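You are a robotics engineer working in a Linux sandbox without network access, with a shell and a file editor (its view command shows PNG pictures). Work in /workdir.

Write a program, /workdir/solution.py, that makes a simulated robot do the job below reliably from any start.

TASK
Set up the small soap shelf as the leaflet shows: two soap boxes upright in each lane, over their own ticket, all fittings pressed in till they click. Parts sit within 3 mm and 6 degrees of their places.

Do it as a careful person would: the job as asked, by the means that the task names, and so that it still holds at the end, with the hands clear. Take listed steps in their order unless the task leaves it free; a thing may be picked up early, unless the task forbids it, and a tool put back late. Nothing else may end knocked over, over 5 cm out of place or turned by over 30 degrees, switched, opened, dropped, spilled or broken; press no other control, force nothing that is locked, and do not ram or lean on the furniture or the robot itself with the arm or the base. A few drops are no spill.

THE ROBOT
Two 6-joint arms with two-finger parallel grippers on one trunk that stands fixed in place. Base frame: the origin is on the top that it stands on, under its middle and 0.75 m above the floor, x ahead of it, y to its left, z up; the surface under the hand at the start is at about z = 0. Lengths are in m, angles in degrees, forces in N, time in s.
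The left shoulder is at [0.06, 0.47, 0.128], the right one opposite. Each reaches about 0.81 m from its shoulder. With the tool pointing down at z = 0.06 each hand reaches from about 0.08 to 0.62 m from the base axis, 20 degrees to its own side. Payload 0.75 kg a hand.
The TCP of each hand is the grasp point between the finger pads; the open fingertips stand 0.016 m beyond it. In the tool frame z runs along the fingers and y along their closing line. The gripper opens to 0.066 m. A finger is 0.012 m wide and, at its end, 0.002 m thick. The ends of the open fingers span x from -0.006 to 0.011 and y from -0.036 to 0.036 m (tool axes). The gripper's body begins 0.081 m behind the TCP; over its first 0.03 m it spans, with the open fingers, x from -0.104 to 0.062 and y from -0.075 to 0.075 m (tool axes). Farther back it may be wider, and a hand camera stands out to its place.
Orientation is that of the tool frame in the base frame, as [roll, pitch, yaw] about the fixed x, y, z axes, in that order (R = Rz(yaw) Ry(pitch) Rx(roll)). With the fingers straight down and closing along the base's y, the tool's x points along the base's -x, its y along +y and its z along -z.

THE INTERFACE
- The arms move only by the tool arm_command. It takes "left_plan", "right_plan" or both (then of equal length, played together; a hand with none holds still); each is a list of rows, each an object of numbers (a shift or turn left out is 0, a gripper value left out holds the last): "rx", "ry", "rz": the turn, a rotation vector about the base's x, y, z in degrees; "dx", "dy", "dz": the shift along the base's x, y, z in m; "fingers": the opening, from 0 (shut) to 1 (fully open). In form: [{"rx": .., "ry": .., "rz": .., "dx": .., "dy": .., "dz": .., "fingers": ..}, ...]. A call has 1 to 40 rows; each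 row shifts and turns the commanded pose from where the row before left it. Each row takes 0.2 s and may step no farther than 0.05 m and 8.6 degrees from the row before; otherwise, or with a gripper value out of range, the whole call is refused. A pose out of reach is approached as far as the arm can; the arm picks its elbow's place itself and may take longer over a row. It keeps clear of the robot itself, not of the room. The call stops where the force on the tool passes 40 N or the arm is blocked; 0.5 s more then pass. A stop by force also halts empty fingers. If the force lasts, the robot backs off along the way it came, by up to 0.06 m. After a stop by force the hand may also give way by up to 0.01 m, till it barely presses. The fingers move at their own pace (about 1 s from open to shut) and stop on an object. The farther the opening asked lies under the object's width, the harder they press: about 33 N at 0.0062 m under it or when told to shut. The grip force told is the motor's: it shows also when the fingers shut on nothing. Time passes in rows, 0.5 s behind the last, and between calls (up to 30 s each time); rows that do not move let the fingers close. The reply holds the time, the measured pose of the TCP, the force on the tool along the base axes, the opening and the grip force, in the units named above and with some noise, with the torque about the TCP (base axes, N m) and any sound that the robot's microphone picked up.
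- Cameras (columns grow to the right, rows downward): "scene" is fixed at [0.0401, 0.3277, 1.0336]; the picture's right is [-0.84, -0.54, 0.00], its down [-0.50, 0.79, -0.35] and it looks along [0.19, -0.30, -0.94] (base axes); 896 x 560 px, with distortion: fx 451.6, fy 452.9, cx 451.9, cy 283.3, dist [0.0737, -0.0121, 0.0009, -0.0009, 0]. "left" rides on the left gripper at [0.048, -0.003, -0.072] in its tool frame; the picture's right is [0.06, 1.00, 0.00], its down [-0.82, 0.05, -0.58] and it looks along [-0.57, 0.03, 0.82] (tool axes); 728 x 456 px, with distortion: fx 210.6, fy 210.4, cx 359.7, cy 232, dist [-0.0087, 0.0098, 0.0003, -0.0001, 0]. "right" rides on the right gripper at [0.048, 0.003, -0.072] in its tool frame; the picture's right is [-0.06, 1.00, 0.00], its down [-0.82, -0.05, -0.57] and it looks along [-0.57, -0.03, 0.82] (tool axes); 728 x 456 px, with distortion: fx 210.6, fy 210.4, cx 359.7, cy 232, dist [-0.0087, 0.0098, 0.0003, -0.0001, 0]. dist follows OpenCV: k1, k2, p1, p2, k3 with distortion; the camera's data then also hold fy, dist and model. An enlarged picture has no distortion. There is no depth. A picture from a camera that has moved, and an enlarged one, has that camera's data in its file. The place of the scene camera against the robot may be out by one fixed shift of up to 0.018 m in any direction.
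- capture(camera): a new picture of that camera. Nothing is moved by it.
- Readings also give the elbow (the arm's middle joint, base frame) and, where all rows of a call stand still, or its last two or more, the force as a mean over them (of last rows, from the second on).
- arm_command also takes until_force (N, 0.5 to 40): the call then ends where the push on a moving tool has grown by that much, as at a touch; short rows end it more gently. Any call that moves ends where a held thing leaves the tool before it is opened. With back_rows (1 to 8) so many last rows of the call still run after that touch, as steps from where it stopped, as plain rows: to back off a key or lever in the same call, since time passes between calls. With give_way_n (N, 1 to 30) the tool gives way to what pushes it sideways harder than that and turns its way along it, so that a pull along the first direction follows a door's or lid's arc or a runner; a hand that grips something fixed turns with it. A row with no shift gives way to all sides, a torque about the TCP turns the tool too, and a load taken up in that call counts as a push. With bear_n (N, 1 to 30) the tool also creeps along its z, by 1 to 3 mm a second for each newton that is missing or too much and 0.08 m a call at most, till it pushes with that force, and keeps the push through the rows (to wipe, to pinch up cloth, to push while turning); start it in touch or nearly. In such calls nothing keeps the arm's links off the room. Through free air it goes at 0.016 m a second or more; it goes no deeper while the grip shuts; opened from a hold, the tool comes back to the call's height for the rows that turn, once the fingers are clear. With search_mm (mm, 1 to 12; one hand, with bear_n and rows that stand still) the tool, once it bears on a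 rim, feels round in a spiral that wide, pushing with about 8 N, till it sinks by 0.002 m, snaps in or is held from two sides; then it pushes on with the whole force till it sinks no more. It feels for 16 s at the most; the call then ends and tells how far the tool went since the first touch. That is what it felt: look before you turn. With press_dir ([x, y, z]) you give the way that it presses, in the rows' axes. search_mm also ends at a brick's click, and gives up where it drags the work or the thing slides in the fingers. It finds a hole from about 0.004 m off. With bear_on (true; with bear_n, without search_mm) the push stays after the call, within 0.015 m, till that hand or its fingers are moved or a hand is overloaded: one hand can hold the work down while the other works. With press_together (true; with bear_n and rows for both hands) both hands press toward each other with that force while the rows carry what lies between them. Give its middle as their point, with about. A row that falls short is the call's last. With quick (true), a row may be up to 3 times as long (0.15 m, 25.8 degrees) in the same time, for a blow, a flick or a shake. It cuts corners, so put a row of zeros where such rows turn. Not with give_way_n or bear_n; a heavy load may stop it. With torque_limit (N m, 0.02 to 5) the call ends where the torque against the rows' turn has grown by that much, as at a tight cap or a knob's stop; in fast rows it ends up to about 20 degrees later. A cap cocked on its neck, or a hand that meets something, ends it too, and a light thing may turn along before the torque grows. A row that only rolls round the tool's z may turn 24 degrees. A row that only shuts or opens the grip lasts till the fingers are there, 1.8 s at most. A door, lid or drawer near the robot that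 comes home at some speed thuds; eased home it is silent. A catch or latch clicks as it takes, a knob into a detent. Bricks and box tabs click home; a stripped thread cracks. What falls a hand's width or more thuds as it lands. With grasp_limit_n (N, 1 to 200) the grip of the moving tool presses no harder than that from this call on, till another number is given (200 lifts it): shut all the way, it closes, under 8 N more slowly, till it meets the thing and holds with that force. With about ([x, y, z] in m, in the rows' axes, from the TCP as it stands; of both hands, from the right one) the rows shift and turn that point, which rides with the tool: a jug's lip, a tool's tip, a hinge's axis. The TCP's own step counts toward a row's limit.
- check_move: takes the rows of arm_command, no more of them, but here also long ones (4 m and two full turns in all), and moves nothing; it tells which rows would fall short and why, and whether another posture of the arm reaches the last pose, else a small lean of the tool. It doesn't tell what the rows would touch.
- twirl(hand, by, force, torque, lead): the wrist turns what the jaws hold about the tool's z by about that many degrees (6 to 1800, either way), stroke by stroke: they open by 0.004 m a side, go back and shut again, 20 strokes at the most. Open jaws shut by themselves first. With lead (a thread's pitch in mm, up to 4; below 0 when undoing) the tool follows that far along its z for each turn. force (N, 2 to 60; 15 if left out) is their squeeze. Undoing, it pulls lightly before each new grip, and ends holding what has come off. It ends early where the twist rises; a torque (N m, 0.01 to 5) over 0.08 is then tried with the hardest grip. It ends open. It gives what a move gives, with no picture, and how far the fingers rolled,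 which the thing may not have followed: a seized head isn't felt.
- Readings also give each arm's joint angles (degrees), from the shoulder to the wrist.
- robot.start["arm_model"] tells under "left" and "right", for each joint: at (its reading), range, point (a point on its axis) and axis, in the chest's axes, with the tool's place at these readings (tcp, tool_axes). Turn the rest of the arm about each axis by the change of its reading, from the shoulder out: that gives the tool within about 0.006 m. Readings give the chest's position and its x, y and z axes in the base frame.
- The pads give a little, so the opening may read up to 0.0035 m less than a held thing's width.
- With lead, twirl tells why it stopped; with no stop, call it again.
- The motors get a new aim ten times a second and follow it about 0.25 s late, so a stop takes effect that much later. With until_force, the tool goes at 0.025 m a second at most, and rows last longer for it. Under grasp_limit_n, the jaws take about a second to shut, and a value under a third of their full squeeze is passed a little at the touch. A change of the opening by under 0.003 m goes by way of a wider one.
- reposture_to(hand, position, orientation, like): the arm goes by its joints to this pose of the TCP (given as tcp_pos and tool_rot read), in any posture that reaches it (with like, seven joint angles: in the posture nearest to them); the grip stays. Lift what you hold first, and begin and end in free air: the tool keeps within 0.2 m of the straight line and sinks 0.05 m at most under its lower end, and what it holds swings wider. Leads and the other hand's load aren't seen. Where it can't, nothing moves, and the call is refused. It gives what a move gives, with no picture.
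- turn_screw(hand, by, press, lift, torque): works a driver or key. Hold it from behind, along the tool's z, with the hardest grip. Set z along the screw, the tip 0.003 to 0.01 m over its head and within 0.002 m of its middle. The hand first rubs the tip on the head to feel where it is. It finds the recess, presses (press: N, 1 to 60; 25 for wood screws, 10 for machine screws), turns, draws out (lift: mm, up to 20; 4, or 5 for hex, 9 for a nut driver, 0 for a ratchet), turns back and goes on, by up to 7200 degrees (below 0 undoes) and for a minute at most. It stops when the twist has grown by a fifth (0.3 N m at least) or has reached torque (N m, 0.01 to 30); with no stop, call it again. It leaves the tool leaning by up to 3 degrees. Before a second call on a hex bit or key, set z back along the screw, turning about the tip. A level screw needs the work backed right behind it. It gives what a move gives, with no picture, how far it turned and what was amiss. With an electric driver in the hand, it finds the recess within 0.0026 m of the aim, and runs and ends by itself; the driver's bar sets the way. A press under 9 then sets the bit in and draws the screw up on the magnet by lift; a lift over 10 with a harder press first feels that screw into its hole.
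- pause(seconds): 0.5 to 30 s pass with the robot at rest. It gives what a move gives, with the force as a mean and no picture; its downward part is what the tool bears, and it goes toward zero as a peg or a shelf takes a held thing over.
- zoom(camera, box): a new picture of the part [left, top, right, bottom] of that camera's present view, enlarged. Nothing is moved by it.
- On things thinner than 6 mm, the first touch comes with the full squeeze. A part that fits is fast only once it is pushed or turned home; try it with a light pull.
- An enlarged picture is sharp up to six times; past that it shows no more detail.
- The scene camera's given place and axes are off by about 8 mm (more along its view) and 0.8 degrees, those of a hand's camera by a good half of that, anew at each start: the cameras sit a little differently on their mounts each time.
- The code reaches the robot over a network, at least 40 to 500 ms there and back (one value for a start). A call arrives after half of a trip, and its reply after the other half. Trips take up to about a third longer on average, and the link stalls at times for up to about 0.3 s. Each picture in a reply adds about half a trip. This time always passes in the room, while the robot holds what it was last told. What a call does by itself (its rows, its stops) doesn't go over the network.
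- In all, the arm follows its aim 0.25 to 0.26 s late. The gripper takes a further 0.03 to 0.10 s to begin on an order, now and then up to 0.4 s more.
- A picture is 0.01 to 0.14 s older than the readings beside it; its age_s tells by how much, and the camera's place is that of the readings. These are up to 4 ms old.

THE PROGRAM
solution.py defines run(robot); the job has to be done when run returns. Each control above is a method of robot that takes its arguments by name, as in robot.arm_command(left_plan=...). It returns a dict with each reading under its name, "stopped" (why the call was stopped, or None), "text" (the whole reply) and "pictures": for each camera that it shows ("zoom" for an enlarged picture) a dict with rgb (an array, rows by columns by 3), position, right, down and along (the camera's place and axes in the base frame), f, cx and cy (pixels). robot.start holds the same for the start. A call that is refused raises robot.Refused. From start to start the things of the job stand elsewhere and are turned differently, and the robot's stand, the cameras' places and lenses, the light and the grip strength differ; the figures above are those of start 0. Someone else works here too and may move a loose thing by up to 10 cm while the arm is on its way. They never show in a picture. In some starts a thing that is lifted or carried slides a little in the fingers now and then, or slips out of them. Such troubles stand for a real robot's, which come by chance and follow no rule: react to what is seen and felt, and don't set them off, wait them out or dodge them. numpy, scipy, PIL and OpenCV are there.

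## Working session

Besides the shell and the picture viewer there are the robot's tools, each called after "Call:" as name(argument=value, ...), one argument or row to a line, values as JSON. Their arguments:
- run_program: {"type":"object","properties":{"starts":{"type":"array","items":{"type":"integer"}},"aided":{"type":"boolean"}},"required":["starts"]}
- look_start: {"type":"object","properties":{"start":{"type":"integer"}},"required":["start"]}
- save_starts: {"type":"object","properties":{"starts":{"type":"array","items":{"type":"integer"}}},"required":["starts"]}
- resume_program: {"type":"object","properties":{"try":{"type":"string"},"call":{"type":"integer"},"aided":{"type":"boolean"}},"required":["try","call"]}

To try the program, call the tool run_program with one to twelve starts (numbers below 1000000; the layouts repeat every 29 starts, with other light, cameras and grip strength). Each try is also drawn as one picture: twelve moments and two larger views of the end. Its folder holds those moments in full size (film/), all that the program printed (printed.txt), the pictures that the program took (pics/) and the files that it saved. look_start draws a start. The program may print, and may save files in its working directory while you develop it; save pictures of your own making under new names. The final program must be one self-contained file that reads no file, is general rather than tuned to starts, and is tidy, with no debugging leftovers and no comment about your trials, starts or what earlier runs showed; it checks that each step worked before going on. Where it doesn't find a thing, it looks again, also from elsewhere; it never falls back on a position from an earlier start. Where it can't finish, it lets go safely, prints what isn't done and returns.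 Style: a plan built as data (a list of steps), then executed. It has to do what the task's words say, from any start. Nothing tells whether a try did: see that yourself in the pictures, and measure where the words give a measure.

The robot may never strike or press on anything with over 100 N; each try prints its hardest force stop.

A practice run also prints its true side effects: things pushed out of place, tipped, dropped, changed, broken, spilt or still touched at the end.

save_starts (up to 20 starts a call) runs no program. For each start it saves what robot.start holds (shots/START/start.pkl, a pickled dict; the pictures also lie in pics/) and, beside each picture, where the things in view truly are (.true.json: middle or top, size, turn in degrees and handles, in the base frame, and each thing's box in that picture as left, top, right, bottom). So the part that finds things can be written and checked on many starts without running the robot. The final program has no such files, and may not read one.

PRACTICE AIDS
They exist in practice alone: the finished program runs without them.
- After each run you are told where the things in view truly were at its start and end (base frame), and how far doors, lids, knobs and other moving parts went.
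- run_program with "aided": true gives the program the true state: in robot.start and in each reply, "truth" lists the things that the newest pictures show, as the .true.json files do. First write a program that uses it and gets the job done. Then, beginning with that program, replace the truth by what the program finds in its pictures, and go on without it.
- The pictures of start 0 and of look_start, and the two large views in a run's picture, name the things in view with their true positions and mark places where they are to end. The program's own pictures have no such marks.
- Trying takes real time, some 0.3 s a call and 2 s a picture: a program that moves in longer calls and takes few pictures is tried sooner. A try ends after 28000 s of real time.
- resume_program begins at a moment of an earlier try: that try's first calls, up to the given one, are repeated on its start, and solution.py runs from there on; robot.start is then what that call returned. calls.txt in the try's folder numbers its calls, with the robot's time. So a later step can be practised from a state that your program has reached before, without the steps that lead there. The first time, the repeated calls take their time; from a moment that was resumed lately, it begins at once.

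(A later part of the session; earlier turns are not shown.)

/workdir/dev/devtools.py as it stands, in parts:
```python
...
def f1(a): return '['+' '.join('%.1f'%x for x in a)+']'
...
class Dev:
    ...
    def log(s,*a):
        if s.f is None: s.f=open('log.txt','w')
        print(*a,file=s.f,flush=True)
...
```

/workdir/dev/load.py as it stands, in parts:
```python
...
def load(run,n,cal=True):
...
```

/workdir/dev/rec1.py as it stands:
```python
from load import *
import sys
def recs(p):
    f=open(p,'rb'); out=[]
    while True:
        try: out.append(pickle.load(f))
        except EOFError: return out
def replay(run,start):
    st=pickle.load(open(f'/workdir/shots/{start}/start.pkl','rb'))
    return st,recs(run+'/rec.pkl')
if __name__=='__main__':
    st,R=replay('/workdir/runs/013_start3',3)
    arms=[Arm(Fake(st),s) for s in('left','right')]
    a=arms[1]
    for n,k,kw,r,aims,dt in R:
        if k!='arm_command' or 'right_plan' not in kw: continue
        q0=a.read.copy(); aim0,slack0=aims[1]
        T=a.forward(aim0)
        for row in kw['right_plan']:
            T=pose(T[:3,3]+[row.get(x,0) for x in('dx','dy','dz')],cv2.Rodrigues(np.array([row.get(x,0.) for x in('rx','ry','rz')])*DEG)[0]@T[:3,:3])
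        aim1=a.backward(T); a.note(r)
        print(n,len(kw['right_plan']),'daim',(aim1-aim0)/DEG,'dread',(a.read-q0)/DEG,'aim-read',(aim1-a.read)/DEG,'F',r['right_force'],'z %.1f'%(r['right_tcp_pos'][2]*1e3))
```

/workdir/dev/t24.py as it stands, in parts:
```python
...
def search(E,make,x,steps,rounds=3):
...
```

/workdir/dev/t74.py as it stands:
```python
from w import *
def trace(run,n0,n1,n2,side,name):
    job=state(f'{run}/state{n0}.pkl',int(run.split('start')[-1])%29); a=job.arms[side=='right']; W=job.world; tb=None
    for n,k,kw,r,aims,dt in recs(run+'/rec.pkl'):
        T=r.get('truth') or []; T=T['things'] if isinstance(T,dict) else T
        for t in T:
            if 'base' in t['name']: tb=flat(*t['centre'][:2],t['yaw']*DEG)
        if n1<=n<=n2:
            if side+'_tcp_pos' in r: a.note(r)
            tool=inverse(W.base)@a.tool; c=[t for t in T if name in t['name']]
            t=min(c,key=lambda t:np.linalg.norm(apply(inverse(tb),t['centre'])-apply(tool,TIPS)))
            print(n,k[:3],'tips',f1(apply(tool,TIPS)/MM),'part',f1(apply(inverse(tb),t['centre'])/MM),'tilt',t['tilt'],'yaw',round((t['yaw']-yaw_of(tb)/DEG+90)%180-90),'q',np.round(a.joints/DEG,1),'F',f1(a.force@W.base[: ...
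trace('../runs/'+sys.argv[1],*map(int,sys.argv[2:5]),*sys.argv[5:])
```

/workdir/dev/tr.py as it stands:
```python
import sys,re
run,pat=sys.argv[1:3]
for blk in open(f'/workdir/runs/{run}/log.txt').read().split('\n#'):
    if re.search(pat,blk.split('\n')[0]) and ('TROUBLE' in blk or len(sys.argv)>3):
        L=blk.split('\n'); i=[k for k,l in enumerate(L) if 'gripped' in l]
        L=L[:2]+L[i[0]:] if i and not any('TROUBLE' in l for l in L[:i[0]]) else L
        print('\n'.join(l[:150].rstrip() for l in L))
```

```bash
cd /workdir/dev; cat > t78.py <<'E'
from w import *
R=pickle.load(open('/tmp/held_eval.pkl','rb'))
R=[r for r in R if r[3][3] is not None and r[2]]
print(len(R))
import collections
by=collections.defaultdict(list)
for r in R: by[r[1].split()[-1]].append(r)
for k,L in by.items():
    e=np.array([r[3][3] for r in L]); print(k,len(L),'now: mean',f1(e.mean(0)),'sd',f1(e.std(0)),'|z|>2.8:',(abs(e[:,2])>2.8).sum())
    e=np.array([r[4][2][3] for r in L if r[4][2][3] is not None]); print('   wide: mean',f1(e.mean(0)),'sd',f1(e.std(0)),'|z|>2.8:',(abs(e[:,2])>2.8).sum())
for r in R:
    f,k,_,now,o=r
    slid=o[0][3] is not None and o[0][3][2]<-2.5
    better=o[1][0]>o[0][0]+.03
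    if slid or better: print(f[8:-4],k[-7:],'SLID' if slid else '    ',' | '.join(f'{s:.2f} {c} dz {t[2]:.1f} e {e[2] if e is not None else 99:.1f}' for s,c,t,e in [now]+o[:3]))
E
python3 t78.py
```

```text
619
box 249 now: mean [0.1 -0.0 0.7] sd [0.8 0.8 1.1] |z|>2.8: 5
   wide: mean [0.1 -0.0 1.0] sd [0.9 0.8 0.8] |z|>2.8: 4
stop 84 now: mean [-0.2 0.3 1.6] sd [0.5 0.7 1.0] |z|>2.8: 8
   wide: mean [-0.2 0.2 2.2] sd [0.5 0.6 0.8] |z|>2.8: 12
ticket 53 now: mean [-0.1 1.1 0.3] sd [0.6 1.1 1.8] |z|>2.8: 8
   wide: mean [-0.1 1.1 1.4] sd [0.6 0.6 1.0] |z|>2.8: 6
divider 157 now: mean [-0.0 -0.1 0.2] sd [0.6 1.1 2.0] |z|>2.8: 21
   wide: mean [-0.0 -0.3 1.7] sd [0.7 1.2 1.9] |z|>2.8: 25
fence 76 now: mean [-0.1 0.0 0.5] sd [1.4 0.8 2.1] |z|>2.8: 12
   wide: mean [-0.1 0.0 2.6] sd [1.6 0.8 1.5] |z|>2.8: 31
017_start0/held111 divider      0.62 102 dz 0.0 e 0.1 | 0.62 102 dz 0.0 e 0.1 | 0.82 136 dz -4.1 e 4.2 | 0.58 96 dz -1.6 e 1.7
017_start0/held175 divider SLID 0.73 102 dz -0.4 e -3.6 | 0.73 102 dz -0.4 e -3.6 | 0.79 111 dz -4.4 e 0.4 | 0.81 112 dz -4.1 e 0.1
017_start0/held342 der box SLID 0.96 88 dz -6.1 e 1.4 | 0.60 54 dz -0.4 e -4.2 | 0.95 87 dz -5.1 e 0.5 | 0.92 84 dz -5.7 e 1.0
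017_start0/held361 der box      0.80 73 dz -2.2 e -1.5 | 0.80 73 dz -2.2 e -1.5 | 0.96 87 dz -4.7 e 0.9 | 0.96 87 dz -4.7 e 0.9
017_start0/held550  ticket      0.76 58 dz -0.2 e 0.9 | 0.76 58 dz -0.2 e 0.9 | 0.84 65 dz -3.7 e 4.4 | 0.82 63 dz -2.5 e 3.2
017_start1/held180 divider SLID 0.83 128 dz -0.4 e -2.9 | 0.83 128 dz -0.4 e -2.9 | 0.91 134 dz -4.6 e 1.3 | 0.89 136 dz -4.6 e 1.3
017_start2/held195 t fence SLID 0.80 48 dz -0.3 e -3.8 | 0.80 48 dz -0.3 e -3.8 | 0.90 53 dz -4.4 e 0.4 | 0.88 52 dz -3.2 e -0.9
017_start4/held556  ticket      0.81 62 dz -3.7 e 4.1 | 0.68 52 dz -0.4 e 0.8 | 0.82 63 dz -3.8 e 4.2 | 0.82 63 dz -2.7 e 3.2
018_start3/held163 t fence      0.76 50 dz -0.3 e -0.1 | 0.76 50 dz -0.3 e -0.1 | 0.79 53 dz -4.7 e 4.4 | 0.80 52 dz -1.6 e 1.3
018_start5/held110 divider      0.80 106 dz 0.0 e -0.4 | 0.80 106 dz 0.0 e -0.4 | 0.86 113 dz -4.1 e 3.8 | 0.83 110 dz -1.3 e 1.0
018_start5/held186 t fence      0.81 55 dz -0.1 e -0.6 | 0.81 55 dz -0.1 e -0.6 | 0.93 63 dz -4.3 e 3.6 | 0.89 57 dz -3.9 e 3.3
018_start5/held298 nge box      0.81 139 dz -1.0 e -0.8 | 0.81 139 dz -1.0 e -0.8 | 0.88 153 dz -3.8 e 2.0 | 0.88 153 dz -3.3 e 1.4
018_start5/held638  ticket      0.94 48 dz -0.7 e -0.4 | 0.94 48 dz -0.7 e -0.4 | 0.98 51 dz -3.8 e 2.7 | 1.00 52 dz -2.3 e 1.2
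019_start16/held110 divider      0.80 113 dz -0.1 e -1.0 | 0.80 113 dz -0.1 e -1.0 | 0.85 121 dz -4.3 e 3.2 | 0.83 118 dz -2.6 e 1.5
019_start16/held131 divider SLID 0.81 119 dz -0.3 e -5.1 | 0.81 119 dz -0.3 e -5.1 | 0.86 126 dz -4.5 e -1.0 | 0.84 123 dz -3.2 e -2.3
019_start16/held207 t fence SLID 0.71 47 dz -0.2 e -2.6 | 0.71 47 dz -0.2 e -2.6 | 0.77 53 dz -4.5 e 1.6 | 0.86 57 dz -4.3 e 1.4
019_start16/held285 ive box SLID 0.75 126 dz -2.2 e -2.6 | 0.75 126 dz -2.2 e -2.6 | 0.90 154 dz -5.2 e 0.4 | 0.89 153 dz -5.3 e 0.5
019_start17/held126 divider      0.85 124 dz 0.0 e 0.8 | 0.85 124 dz 0.0 e 0.8 | 0.95 138 dz -4.2 e 5.0 | 0.92 134 dz -2.2 e 3.0
019_start17/held182 divider SLID 0.94 120 dz -0.1 e -2.8 | 0.94 120 dz -0.1 e -2.8 | 0.94 116 dz -4.3 e 1.4 | 0.94 117 dz -3.9 e 1.0
019_start17/held312 ive box      0.84 85 dz -1.5 e 0.6 | 0.84 85 dz -1.5 e 0.6 | 0.88 90 dz -3.2 e 2.4 | 0.88 90 dz -2.5 e 1.6
019_start17/held324 ive box      0.74 76 dz -2.9 e -2.0 | 0.74 76 dz -2.9 e -2.0 | 0.88 90 dz -5.2 e 0.2 | 0.88 90 dz -5.5 e 0.5
019_start17/held491 nge box SLID 0.80 71 dz -2.7 e -2.5 | 0.80 71 dz -2.7 e -2.5 | 0.97 87 dz -5.2 e -0.2 | 0.96 86 dz -5.4 e 0.1
019_start17/held613  ticket SLID 0.82 42 dz -0.2 e -2.6 | 0.82 42 dz -0.2 e -2.6 | 1.00 52 dz -4.3 e 1.5 | 0.96 49 dz -4.0 e 1.2
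019_start8/held315 ive box SLID 0.85 143 dz -7.8 e 1.9 | 0.48 76 dz -0.0 e -5.8 | 0.74 126 dz -5.6 e -0.3 | 0.82 137 dz -7.2 e 1.3
019_start8/held509 ck stop      0.78 130 dz -1.3 e 1.1 | 0.78 130 dz -1.3 e 1.1 | 0.81 137 dz -4.3 e 4.2 | 0.80 135 dz -3.3 e 3.1
019_start8/held526  ticket SLID 0.81 43 dz -0.6 e -4.1 | 0.81 43 dz -0.6 e -4.1 | 1.00 54 dz -4.7 e -0.1 | 1.00 54 dz -4.5 e -0.3
019_start9/held125 divider      0.67 93 dz -0.4 e -2.2 | 0.67 93 dz -0.4 e -2.2 | 0.71 97 dz -4.4 e 1.7 | 0.70 97 dz -3.2 e 0.5
019_start9/held175 t fence SLID 0.84 58 dz -0.4 e -3.4 | 0.84 58 dz -0.4 e -3.4 | 0.87 58 dz -4.7 e 1.0 | 0.85 57 dz -4.3 e 0.6
027_start16/held450 der box SLID 0.96 113 dz -6.3 e 1.2 | 0.68 79 dz -0.2 e -4.9 | 0.93 110 dz -5.5 e 0.4 | 0.94 111 dz -5.8 e 0.8
030_start10/held126 divider      0.82 93 dz -0.3 e -0.9 | 0.82 93 dz -0.3 e -0.9 | 0.94 105 dz -4.6 e 3.3 | 0.90 99 dz -3.1 e 1.8
030_start10/held165 divider SLID 0.80 126 dz -0.4 e -4.1 | 0.80 126 dz -0.4 e -4.1 | 0.79 95 dz -4.5 e 0.1 | 0.79 96 dz -5.7 e 1.2
030_start10/held182 t fence SLID 0.75 46 dz -0.2 e -2.6 | 0.75 46 dz -0.2 e -2.6 | 0.77 47 dz -4.3 e 1.5 | 0.80 49 dz -3.2 e 0.4
030_start10/held335 nge box      0.85 102 dz -0.7 e -1.4 | 0.85 102 dz -0.7 e -1.4 | 0.94 112 dz -3.5 e 1.4 | 0.95 113 dz -2.7 e 0.6
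030_start12/held241 der box      1.00 92 dz 6.4 e 0.2 | 0.11 18 dz -0.1 e 2.8 | 0.21 35 dz -4.5 e 7.6 | 0.25 43 dz -4.5 e 7.5
030_start12/held397 ive box SLID 0.71 82 dz -0.5 e -6.2 | 0.71 82 dz -0.5 e -6.2 | 0.87 106 dz -6.1 e -0.6 | 0.91 110 dz -7.1 e 0.4
030_start12/held409 ive box SLID 0.91 110 dz -7.3 e 1.0 | 0.59 68 dz -0.2 e -6.1 | 0.86 103 dz -5.8 e -0.5 | 0.93 111 dz -6.8 e 0.5
030_start12/held561  ticket SLID 0.80 45 dz -0.5 e -3.5 | 0.80 45 dz -0.5 e -3.5 | 1.00 56 dz -4.9 e 0.8 | 1.00 56 dz -5.0 e 0.9
030_start12/held571  ticket SLID 0.87 53 dz -7.0 e 3.1 | 0.62 35 dz 0.0 e -3.5 | 0.80 45 dz -4.2 e 0.6 | 0.82 46 dz -3.4 e -0.2
030_start12/held619  ticket      0.91 68 dz -0.1 e -1.9 | 0.91 68 dz -0.1 e -1.9 | 1.00 76 dz -3.3 e 1.3 | 1.00 76 dz -2.9 e 0.9
030_start12/held627  ticket      0.91 68 dz 0.1 e -1.3 | 0.91 68 dz 0.1 e -1.3 | 1.00 75 dz -3.2 e 2.0 | 1.00 75 dz -2.5 e 1.3
030_start13/held277 ive box      0.92 148 dz -1.0 e 1.0 | 0.92 148 dz -1.0 e 1.0 | 0.95 156 dz -2.5 e 2.5 | 0.94 153 dz -1.4 e 1.4
030_start13/held92 divider      0.88 111 dz 0.1 e 1.4 | 0.88 111 dz 0.1 e 1.4 | 0.92 122 dz -4.1 e 5.7 | 0.89 114 dz -0.9 e 2.4
031_start13/held157 divider      0.91 105 dz -0.3 e 0.1 | 0.91 105 dz -0.3 e 0.1 | 0.97 111 dz -3.5 e 3.3 | 0.93 105 dz -0.9 e 0.7
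032_start11/held108 divider SLID 0.71 96 dz -0.5 e -5.2 | 0.71 96 dz -0.5 e -5.2 | 0.77 105 dz -4.7 e -1.1 | 0.76 104 dz -4.6 e -1.2
032_start11/held284 ive box SLID 0.90 91 dz -5.8 e 0.8 | 0.52 51 dz -1.5 e -3.5 | 0.85 85 dz -5.9 e 0.9 | 0.89 91 dz -6.5 e 1.4
032_start11/held549  ticket SLID 0.84 70 dz -1.2 e -2.5 | 0.84 70 dz -1.2 e -2.5 | 0.99 82 dz -4.9 e 1.2 | 1.00 83 dz -5.2 e 1.5
032_start11/held92 divider SLID 0.78 108 dz -0.3 e -3.6 | 0.78 108 dz -0.3 e -3.6 | 0.83 113 dz -4.5 e 0.7 | 0.82 113 dz -4.3 e 0.5
032_start12/held310 der box SLID 0.95 115 dz -6.2 e 0.4 | 0.69 81 dz -0.9 e -4.8 | 0.91 109 dz -5.4 e -0.4 | 0.93 111 dz -5.7 e -0.1
032_start12/held353 ive box SLID 0.70 83 dz -0.4 e -4.2 | 0.70 83 dz -0.4 e -4.2 | 0.94 114 dz -5.2 e 0.6 | 0.94 114 dz -5.4 e 0.8
032_start15/held109 divider      0.73 101 dz -0.1 e 0.2 | 0.73 101 dz -0.1 e 0.2 | 0.78 106 dz -4.1 e 4.2 | 0.77 105 dz -1.4 e 1.5
032_start15/held198 t fence      0.84 57 dz 0.0 e 1.0 | 0.84 57 dz 0.0 e 1.0 | 0.87 60 dz -4.1 e 5.2 | 0.94 64 dz -2.2 e 3.2
032_start15/held376 ck stop SLID 0.97 169 dz -5.7 e 1.6 | 0.05 7 dz -0.0 e -4.6 | 0.10 14 dz -4.3 e -0.3 | 0.09 12 dz -3.2 e -1.5
037_start40/held127 divider      0.78 133 dz -0.5 e 1.2 | 0.78 133 dz -0.5 e 1.2 | 0.83 137 dz -4.2 e 4.9 | 0.81 136 dz -1.2 e 1.9
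037_start40/held217 t fence SLID 0.72 48 dz -0.3 e -2.8 | 0.72 48 dz -0.3 e -2.8 | 0.79 52 dz -4.7 e 1.6 | 0.78 52 dz -4.1 e 0.9
037_start40/held257 ive box SLID 0.88 89 dz -7.5 e 1.2 | 0.53 52 dz -2.7 e -3.7 | 0.84 86 dz -6.5 e 0.1 | 0.88 89 dz -7.7 e 1.3
037_start40/held326 der box      0.82 98 dz -2.5 e -0.2 | 0.82 98 dz -2.5 e -0.2 | 0.86 103 dz -4.2 e 1.5 | 0.85 102 dz -3.9 e 1.1
037_start40/held441 ck stop      0.77 110 dz -0.4 e -0.1 | 0.77 110 dz -0.4 e -0.1 | 0.97 153 dz -3.8 e 3.4 | 0.73 104 dz -1.3 e 0.8
037_start40/held479 ck stop      0.79 104 dz -0.3 e 0.2 | 0.79 104 dz -0.3 e 0.2 | 1.00 137 dz -3.5 e 3.5 | 1.00 136 dz -2.7 e 2.6
037_start40/held497  ticket      0.90 64 dz -0.1 e 0.2 | 0.90 64 dz -0.1 e 0.2 | 0.99 70 dz -3.4 e 3.5 | 0.94 67 dz -2.2 e 2.3
037_start42/held109 divider      0.77 102 dz 0.2 e 3.8 | 0.77 102 dz 0.2 e 3.8 | 0.80 107 dz -4.1 e 8.1 | 0.77 102 dz 0.1 e 4.0
037_start42/held148 divider      0.86 114 dz 0.5 e -0.7 | 0.86 114 dz 0.5 e -0.7 | 0.91 121 dz -3.5 e 3.3 | 0.86 114 dz 0.7 e -0.9
037_start42/held217 t fence      0.81 48 dz -0.2 e 2.5 | 0.81 48 dz -0.2 e 2.5 | 0.87 54 dz -4.5 e 6.9 | 0.81 52 dz -2.1 e 4.5
037_start42/held266 ive box      0.90 147 dz -1.2 e -0.1 | 0.90 147 dz -1.2 e -0.1 | 0.93 155 dz -3.0 e 1.8 | 0.92 153 dz -1.9 e 0.7
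037_start42/held92 divider      0.74 98 dz 0.2 e 3.7 | 0.74 98 dz 0.2 e 3.7 | 0.78 101 dz -4.1 e 8.1 | 0.73 96 dz 0.1 e 3.9
037_start43/held134 divider      0.79 136 dz 0.1 e 1.4 | 0.79 136 dz 0.1 e 1.4 | 0.83 116 dz -4.2 e 5.7 | 0.81 137 dz -0.3 e 1.8
037_start43/held264 der box      0.89 87 dz -0.3 e 1.3 | 0.89 87 dz -0.3 e 1.3 | 0.93 91 dz -1.9 e 2.9 | 0.92 91 dz -0.7 e 1.7
037_start45/held126 divider SLID 0.87 116 dz -0.2 e -4.5 | 0.87 116 dz -0.2 e -4.5 | 0.92 125 dz -4.7 e -0.1 | 0.90 120 dz -3.2 e -1.6
037_start45/held236 t fence      0.73 43 dz -0.2 e -1.2 | 0.73 43 dz -0.2 e -1.2 | 0.81 48 dz -4.5 e 3.1 | 0.85 50 dz -3.2 e 1.8
037_start45/held92 divider      0.88 114 dz -0.2 e -1.9 | 0.88 114 dz -0.2 e -1.9 | 0.93 122 dz -4.4 e 2.3 | 0.93 122 dz -3.0 e 0.9
037_start47/held231 der box      0.84 136 dz 5.4 e 0.4 | 0.39 64 dz 1.0 e 5.0 | 0.46 77 dz -4.4 e 10.2 | 0.82 132 dz 5.1 e 0.7
037_start48/held214 t fence SLID 0.84 42 dz -0.2 e -3.7 | 0.84 42 dz -0.2 e -3.7 | 0.72 36 dz -4.5 e 0.6 | 0.84 42 dz -3.4 e -0.5
037_start48/held231 der box      0.90 88 dz -0.9 e 1.1 | 0.90 88 dz -0.9 e 1.1 | 0.95 94 dz -2.3 e 2.5 | 0.92 90 dz -1.4 e 1.7
037_start48/held387 nge box SLID 0.98 153 dz -5.2 e -0.5 | 0.57 49 dz -0.1 e -5.7 | 0.95 84 dz -5.2 e -0.6 | 0.98 85 dz -5.6 e -0.1
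037_start48/held514  ticket      0.87 67 dz -0.2 e 0.6 | 0.87 67 dz -0.2 e 0.6 | 0.91 70 dz -3.4 e 3.7 | 0.90 69 dz -2.1 e 2.4
037_start48/held92 divider SLID 0.79 104 dz -0.2 e -3.8 | 0.79 104 dz -0.2 e -3.8 | 0.83 110 dz -4.4 e 0.5 | 0.82 106 dz -3.0 e -0.9
043_start58/held424 ck stop      0.82 140 dz -1.2 e 0.1 | 0.82 140 dz -1.2 e 0.1 | 0.86 148 dz -3.8 e 2.8 | 0.82 140 dz -2.6 e 1.5
043_start59/held239 der box SLID 0.88 151 dz -7.3 e 0.1 | 0.50 73 dz -0.2 e -6.9 | 0.86 147 dz -6.7 e -0.5 | 0.85 146 dz -7.4 e 0.2
043_start59/held335 der box SLID 0.94 116 dz -10.8 e 0.2 | 0.67 76 dz -0.7 e -10.0 | 0.67 78 dz -5.0 e -5.7 | 0.94 116 dz -10.6 e -0.1
043_start60/held112 divider SLID 0.88 118 dz -0.2 e -2.6 | 0.88 118 dz -0.2 e -2.6 | 0.89 152 dz -5.0 e 2.3 | 0.90 153 dz -8.3 e 5.6
043_start60/held130 divider      0.86 140 dz -0.7 e 1.2 | 0.86 140 dz -0.7 e 1.2 | 0.91 156 dz -4.9 e 5.3 | 0.93 161 dz -4.0 e 4.5
043_start60/held161 divider      0.79 109 dz -0.1 e 1.7 | 0.79 109 dz -0.1 e 1.7 | 0.83 139 dz -4.7 e 6.4 | 0.86 146 dz -5.3 e 6.9
043_start60/held212 t fence SLID 0.98 63 dz -0.1 e -2.7 | 0.98 63 dz -0.1 e -2.7 | 0.94 58 dz -4.4 e 1.6 | 0.97 59 dz -2.3 e -0.5
043_start60/held448 ck stop      0.84 117 dz -1.2 e 0.1 | 0.84 117 dz -1.2 e 0.1 | 0.94 128 dz -3.6 e 2.5 | 0.91 129 dz -3.0 e 1.9
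043_start60/held527  ticket      0.65 35 dz -0.5 e 0.1 | 0.65 35 dz -0.5 e 0.1 | 0.70 39 dz -4.1 e 3.7 | 0.75 41 dz -2.0 e 1.6
043_start61/held186 t fence SLID 0.52 32 dz -0.1 e -3.4 | 0.52 32 dz -0.1 e -3.4 | 0.53 39 dz -4.6 e 1.1 | 0.59 43 dz -4.9 e 1.4
043_start61/held194 t fence SLID 0.89 58 dz -0.2 e -3.5 | 0.89 58 dz -0.2 e -3.5 | 0.94 62 dz -4.4 e 0.7 | 0.94 62 dz -4.5 e 0.7
043_start61/held286 ive box      0.92 138 dz -0.6 e 0.9 | 0.92 138 dz -0.6 e 0.9 | 0.96 150 dz -1.8 e 2.1 | 0.93 141 dz -0.8 e 1.1
043_start61/held369 der box SLID 0.93 116 dz -9.7 e 0.3 | 0.63 75 dz -0.6 e -8.7 | 0.68 81 dz -5.3 e -4.1 | 0.93 115 dz -9.9 e 0.5
043_start61/held483 ck stop      0.92 122 dz -1.0 e 0.6 | 0.92 122 dz -1.0 e 0.6 | 0.96 129 dz -3.6 e 3.3 | 0.98 131 dz -2.6 e 2.3
043_start61/held92 divider      0.73 97 dz -0.0 e 0.9 | 0.73 97 dz -0.0 e 0.9 | 0.78 104 dz -4.7 e 5.5 | 0.79 106 dz -5.3 e 6.2
043_start62/held144 divider SLID 0.84 126 dz -0.1 e -3.8 | 0.84 126 dz -0.1 e -3.8 | 0.92 136 dz -4.8 e 0.8 | 0.92 136 dz -4.9 e 0.9
043_start62/held179 divider SLID 0.82 99 dz -0.3 e -2.7 | 0.82 99 dz -0.3 e -2.7 | 0.87 109 dz -4.4 e 1.4 | 0.87 107 dz -3.4 e 0.4
043_start62/held426 ive box      0.81 97 dz -1.1 e 0.3 | 0.81 97 dz -1.1 e 0.3 | 0.84 100 dz -3.1 e 2.2 | 0.87 103 dz -2.0 e 1.1
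043_start62/held562  ticket      0.96 70 dz -0.5 e -0.6 | 0.96 70 dz -0.5 e -0.6 | 1.00 75 dz -3.4 e 2.3 | 1.00 74 dz -2.2 e 1.1
043_start63/held127 divider SLID 0.83 137 dz -0.2 e -4.7 | 0.83 137 dz -0.2 e -4.7 | 0.87 142 dz -4.6 e -0.3 | 0.87 143 dz -3.6 e -1.3
043_start63/held138 divider SLID 0.67 84 dz 0.0 e -4.9 | 0.67 84 dz 0.0 e -4.9 | 0.65 80 dz -4.4 e -0.4 | 0.58 72 dz -2.7 e -2.2
043_start63/held146 divider SLID 0.82 137 dz -0.1 e -5.0 | 0.82 137 dz -0.1 e -5.0 | 0.86 141 dz -4.5 e -0.7 | 0.86 141 dz -2.7 e -2.5
043_start63/held155 divider SLID 0.68 85 dz 0.1 e -4.3 | 0.68 85 dz 0.1 e -4.3 | 0.74 92 dz -4.4 e 0.1 | 0.73 91 dz -4.1 e -0.1
043_start63/held194 divider      0.68 80 dz -0.2 e 1.7 | 0.68 80 dz -0.2 e 1.7 | 0.74 89 dz -4.4 e 5.9 | 0.79 104 dz -1.7 e 3.1
043_start63/held280 t fence      0.89 56 dz -0.1 e 0.4 | 0.89 56 dz -0.1 e 0.4 | 0.95 59 dz -4.3 e 4.6 | 0.90 56 dz -2.0 e 2.2
043_start63/held374 nge box SLID 0.98 170 dz -8.3 e 2.3 | 0.59 99 dz -0.6 e -5.4 | 0.93 158 dz -6.6 e 0.5 | 0.98 169 dz -8.0 e 1.9
043_start63/held449 ive box      0.84 81 dz -5.9 e 2.8 | 0.60 56 dz -1.6 e -1.5 | 0.80 77 dz -5.2 e 2.1 | 0.84 81 dz -5.5 e 2.4
043_start63/held486 nge box      0.95 112 dz -2.0 e 1.4 | 0.95 112 dz -2.0 e 1.4 | 1.00 119 dz -3.7 e 3.1 | 0.98 117 dz -3.3 e 2.6
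043_start63/held629  ticket SLID 0.81 44 dz -5.2 e 0.5 | 0.53 28 dz -0.5 e -4.1 | 0.72 39 dz -4.8 e 0.1 | 0.74 40 dz -5.1 e 0.5
043_start63/held636  ticket SLID 0.74 40 dz -0.3 e -3.8 | 0.74 40 dz -0.3 e -3.8 | 0.91 51 dz -4.6 e 0.4 | 0.89 50 dz -4.7 e 0.6
043_start63/held643  ticket SLID 0.81 44 dz -0.1 e -3.0 | 0.81 44 dz -0.1 e -3.0 | 1.00 56 dz -4.3 e 1.2 | 1.00 56 dz -4.3 e 1.1
043_start63/held650  ticket SLID 0.80 44 dz -0.1 e -2.6 | 0.80 44 dz -0.1 e -2.6 | 0.98 55 dz -4.2 e 1.5 | 0.98 55 dz -4.0 e 1.3
```

```bash
cd /workdir/dev; cat > t79.py <<'E'
from w import *
import collections,re
R=pickle.load(open('/tmp/held_eval.pkl','rb'))
R=[r for r in R if r[3][3] is not None and r[2] and all(o[3] is not None for o in r[4]) and r[3][0]>.5 and abs(r[3][2][3:]).max()<6]
by=collections.defaultdict(list)
for r in R: by[r[1].split()[-1]].append(r)
for k,L in by.items():
  for slid in(0,1):
    M=[r for r in L if (r[4][0][3][2]<-2)==slid]
    if not M: continue
    s=f'{k:8s} slid {slid} n {len(M):3d}'
    for nm,g in(('now',lambda r:r[3][3]),('wide',lambda r:r[4][2][3]),('half',lambda r:(r[4][2][3]+r[3][3])/2)):
        e=np.array([g(r) for r in M]); s+=f' | {nm} {f1(e.mean(0))} sd {f1(e.std(0))}'
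    print(s)
# where fittings end up against where they were aimed
land=collections.defaultdict(list)
for f in glob.glob('../runs/04[0-3]*/log.txt')+glob.glob('../runs/03[5-9]*/log.txt'):
    for blk in open(f).read().split('\n#'):
        L=blk.split('\n'); m=re.search(r'the (?:\w+ )?(\w+) at',L[0])
        i=[k for k,l in enumerate(L) if 'released' in l]
        if m and i and 'snap' in blk and 'TROUBLE' not in blk:
            land[m[1]].append([float(x) for x in L[i[0]-1].split('[')[1].split(']')[0].split()])
for k,v in land.items(): v=np.array(v); print(k,len(v),f1(v.mean(0)),f1(v.std(0)),f1(np.percentile(abs(v),98,0)))
E
python3 t79.py
```

```text
box      slid 0 n 227 | now [0.2 -0.1 0.7] sd [0.8 0.8 0.9] | wide [0.2 -0.0 1.0] sd [0.8 0.8 0.7] | half [0.2 -0.0 0.9] sd [0.8 0.8 0.7]
box      slid 1 n  17 | now [-0.2 0.0 -0.4] sd [0.8 0.9 2.3] | wide [-0.3 -0.1 0.6] sd [0.7 0.8 0.7] | half [-0.2 -0.0 0.1] sd [0.7 0.9 1.3]
stop     slid 0 n  81 | now [-0.2 0.3 1.6] sd [0.5 0.7 0.9] | wide [-0.2 0.2 2.1] sd [0.5 0.6 0.6] | half [-0.2 0.2 1.8] sd [0.5 0.6 0.7]
ticket   slid 0 n  43 | now [-0.2 1.0 0.8] sd [0.6 0.9 1.3] | wide [-0.2 1.1 1.6] sd [0.6 0.6 1.0] | half [-0.2 1.0 1.2] sd [0.6 0.7 1.0]
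ticket   slid 1 n   8 | now [0.5 1.6 -2.7] sd [0.5 1.6 1.3] | wide [0.2 0.9 0.9] sd [0.4 0.7 0.5] | half [0.4 1.3 -0.9] sd [0.3 1.1 0.8]
divider  slid 0 n 139 | now [0.0 -0.2 0.8] sd [0.6 1.1 1.4] | wide [0.0 -0.3 2.0] sd [0.6 1.2 1.8] | half [0.0 -0.2 1.4] sd [0.6 1.2 1.4]
divider  slid 1 n  18 | now [-0.5 0.2 -3.8] sd [0.7 0.8 1.0] | wide [-0.4 0.1 -0.0] sd [0.7 0.9 1.8] | half [-0.5 0.1 -1.9] sd [0.7 0.8 1.3]
fence    slid 0 n  65 | now [-0.2 0.0 1.0] sd [1.4 0.8 1.6] | wide [-0.2 0.0 2.9] sd [1.7 0.8 1.4] | half [-0.2 0.0 2.0] sd [1.5 0.8 1.4]
fence    slid 1 n  10 | now [0.0 0.0 -3.1] sd [0.8 0.8 0.5] | wide [0.3 0.1 0.4] sd [0.7 0.7 0.8] | half [0.2 0.1 -1.3] sd [0.7 0.8 0.5]
divider 62 [-0.1 0.1 0.3] [0.4 0.5 1.4] [0.9 1.2 4.4]
fence 47 [0.1 0.1 0.6] [0.7 0.3 1.6] [1.6 0.7 4.1]
stop 44 [-0.1 -0.7 -0.1] [0.6 0.8 1.0] [1.3 2.9 2.2]
ticket 46 [0.0 -0.1 0.0] [0.5 0.6 0.8] [1.0 1.4 1.9]
flag 14 [0.8 0.5 0.3] [0.5 1.0 1.0] [1.5 1.9 1.9]
```

```bash
cd /workdir/dev; python3 tr.py 043_start63 'divider' | cut -c1-110 | sed -n 5,60p; python3 t74.py 043_start63 116 130 134 left divider;  python3 t74.py 043_start63 116 139 142 left divider
```

```text
  base 0.72 535 [0.1 -0.3 -1.3 0.1 -0.1 -0.0]
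    at [1.3 0.7 1.3] [-0.3 0.6 -0.1] F [2.3 1.9 2.5]
    at [0.3 -1.2 0.4] [0.1 -0.2 0.1] F [9.7 6.3 -0.6]
    at [0.6 -0.2 3.3] [0.4 -0.9 0.0] F [8.2 3.9 2.2]
    at [0.9 0.0 3.3] [0.5 -1.1 0.1] F [7.6 4.0 3.3]
    at [-1.4 1.4 0.6] [0.3 -0.1 -0.1] F [-8.1 -6.1 0.9]
    at [-1.2 1.2 0.5] [0.2 0.0 -0.1] F [-8.7 -5.6 1.8]
    at [-0.5 0.5 8.7] [0.3 -0.3 0.1] F [-4.6 -2.7 20.1]
  TROUBLE at call 134: the divider has met the rim of its slot; open 1.8 tips [390.5 8.9 38.0]
  held 0.67 84 [0.5 -0.0 0.0 0.3 -0.1 -0.7] open 1.8 | true-mine [-1.4 -0.9 -4.9] yaw 0.9 tilt 3 vs 0.2
  base 0.72 554 [0.1 -0.3 -1.2 0.1 -0.1 -0.0]
    at [-0.3 0.3 -0.0] [-0.2 -0.1 -0.0] F [1.1 0.9 2.2]
    at [-0.2 0.8 2.5] [0.2 -0.1 0.3] F [2.4 2.1 7.7]
    at [-0.3 0.8 2.0] [0.1 -0.2 0.2] F [-1.4 2.4 7.0]
    at [1.3 1.1 12.4] [0.4 -0.5 -0.2] F [-3.5 -2.2 16.2]
  TROUBLE at call 142: the divider has met the rim of its slot; open 1.8 tips [391.0 6.6 41.7]
  held 0.80 135 [-0.3 0.7 -0.1 1.3 0.0 0.4] open 1.8 | true-mine [-1.3 -0.8 -5.0] yaw 0.8 tilt 1 vs 1.4
  base 0.73 533 [0.1 -0.3 -1.0 0.1 -0.1 -0.0]
    at [1.1 0.4 1.9] [0.4 -0.6 0.2] F [8.5 5.7 -0.3]
    at [1.0 -0.5 2.6] [0.5 -0.8 0.1] F [6.9 5.6 0.1]
    at [0.9 -0.6 2.6] [0.6 -1.1 0.0] F [7.5 5.5 3.7]
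    at [1.1 0.2 1.9] [0.2 -0.3 -0.6] F [-5.0 -4.4 2.9]
    at [1.6 1.5 12.0] [0.7 -0.6 -0.0] F [-1.5 -2.2 18.9]
  TROUBLE at call 151: the divider has met the rim of its slot; open 1.8 tips [391.7 6.7 41.7]
  held 0.68 85 [1.1 1.6 0.1 2.1 -1.1 -0.5] open 1.8 | true-mine [-1.2 -1.3 -4.3] yaw 0.6 tilt 1 vs 2.0
  base 0.72 538 [0.3 -0.4 -1.3 0.1 -0.1 -0.0]
    at [-0.8 0.1 -2.9] [-0.0 -0.1 0.0] F [8.1 6.2 -0.5]
    at [0.3 0.3 3.5] [0.8 -0.7 -0.2] F [5.6 5.1 2.8]
    at [1.3 -0.1 2.8] [0.1 -0.2 0.1] F [-6.6 -5.1 4.0]
    at [1.3 0.1 2.3] [0.1 -0.2 0.1] F [1.4 1.7 6.8]
    at [1.2 0.7 1.2] [0.2 -0.3 0.1] F [4.2 1.2 15.1]
    at [1.5 1.1 12.1] [0.5 -0.8 0.2] F [0.0 -2.7 21.3]
  TROUBLE at call 161: the divider has met the rim of its slot; open 1.8 tips [392.2 5.9 41.5]
  held 0.88 147 [-0.9 0.6 -0.6 2.0 0.8 0.9] open 1.8 | true-mine [-0.1 -0.3 -5.5] yaw 0.1 tilt 1 vs 2.4
    at [-0.4 -0.6 -1.4] [0.1 0.1 -0.0] F [-1.0 -1.4 2.4]
    at [0.6 -0.1 -0.9] [-0.1 -0.3 -0.1] F [0.8 -0.3 2.1]
    at [1.3 0.4 4.8] [0.3 -0.3 -0.1] F [-3.3 -2.7 30.0]
    at [1.3 0.5 4.8] [0.3 -0.3 -0.1] F [-1.1 -1.0 34.8]
    at [1.4 0.6 4.7] [0.3 -0.3 -0.2] F [-1.0 0.1 37.6]
    >> call 171 arm_command stopped in row 1 (left hand): the force on the tool passed its limit at 41 N (the 
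  TROUBLE at call 171: stopped in row 1 (left hand): the force on the tool passed its limit at 41 N (the readi
  held 0.89 149 [-0.0 0.2 -0.5 1.2 -0.0 -0.0] open 1.8 | true-mine [0.3 0.1 -4.2] yaw 0.0 tilt 1 vs 1.6
    at [-0.1 1.4 0.5] [0.2 -0.2 0.2] F [0.5 -0.2 1.5]
    at [-0.9 0.1 -0.0] [0.1 -0.1 0.1] F [0.7 1.0 2.2]
    at [0.1 0.5 3.8] [0.2 -0.4 -0.1] F [-1.4 1.3 22.4]
    at [0.2 0.5 3.8] [0.2 -0.4 -0.1] F [-0.4 0.3 26.9]
    at [0.3 0.5 3.7] [0.2 -0.4 -0.1] F [-1.8 0.5 28.8]
    at [0.4 0.6 3.7] [0.3 -0.5 -0.1] F [-1.8 0.7 30.2]
    at [0.5 0.5 3.8] [0.3 -0.5 -0.1] F [-2.7 1.4 20.5]
    at [0.8 0.5 3.9] [0.3 -0.5 -0.1] F [1.0 -0.5 0.9] released
130 arm tips [43.2 12.9 43.6] part [44.0 14.0 45.0] tilt 2 yaw 0 q [  58.    41.6   59.6   -9.    71.7 -119.1] F [8.2 3.9 2.2]
131 arm tips [43.5 13.1 43.6] part [44.0 14.0 45.0] tilt 2 yaw 0 q [  58.    41.5   59.9   -9.    71.4 -119. ] F [7.6 4.0 3.3]
132 arm tips [41.2 14.5 40.9] part [42.0 16.0 43.0] tilt 1 yaw 0 q [  57.9   42.2   59.1   -9.3   72.4 -119.5] F [-8.1 -6.1 0.9]
133 arm tips [41.4 14.3 40.8] part [42.0 15.0 42.0] tilt 1 yaw 0 q [  57.9   42.3   58.8   -9.2   72.7 -119.5] F [-8.7 -5.6 1.8]
134 arm tips [42.2 13.6 38.0] part [43.0 14.0 40.0] tilt 3 yaw 0 q [  58.    42.2   59.5   -9.2   71.8 -119. ] F [-4.6 -2.7 20.1]
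139 arm tips [42.8 13.2 49.3] part [43.0 14.0 51.0] tilt 3 yaw 1 q [  58.    42.1   57.6   -9.    74.2 -118.9] F [1.1 0.9 2.2]
140 arm tips [42.8 13.8 42.8] part [43.0 15.0 45.0] tilt 2 yaw 1 q [  58.1   42.3   58.5   -9.4   72.9 -118.2] F [2.4 2.1 7.7]
141 arm tips [42.8 13.7 42.4] part [43.0 14.0 44.0] tilt 1 yaw 1 q [  58.1   42.3   58.6   -9.3   72.7 -118.4] F [-1.4 2.4 7.0]
142 arm tips [44.4 14.1 41.7] part [45.0 15.0 44.0] tilt 1 yaw 0 q [  58.2   42.3   58.8   -9.4   72.2 -118.5] F [-3.5 -2.2 16.2]
```

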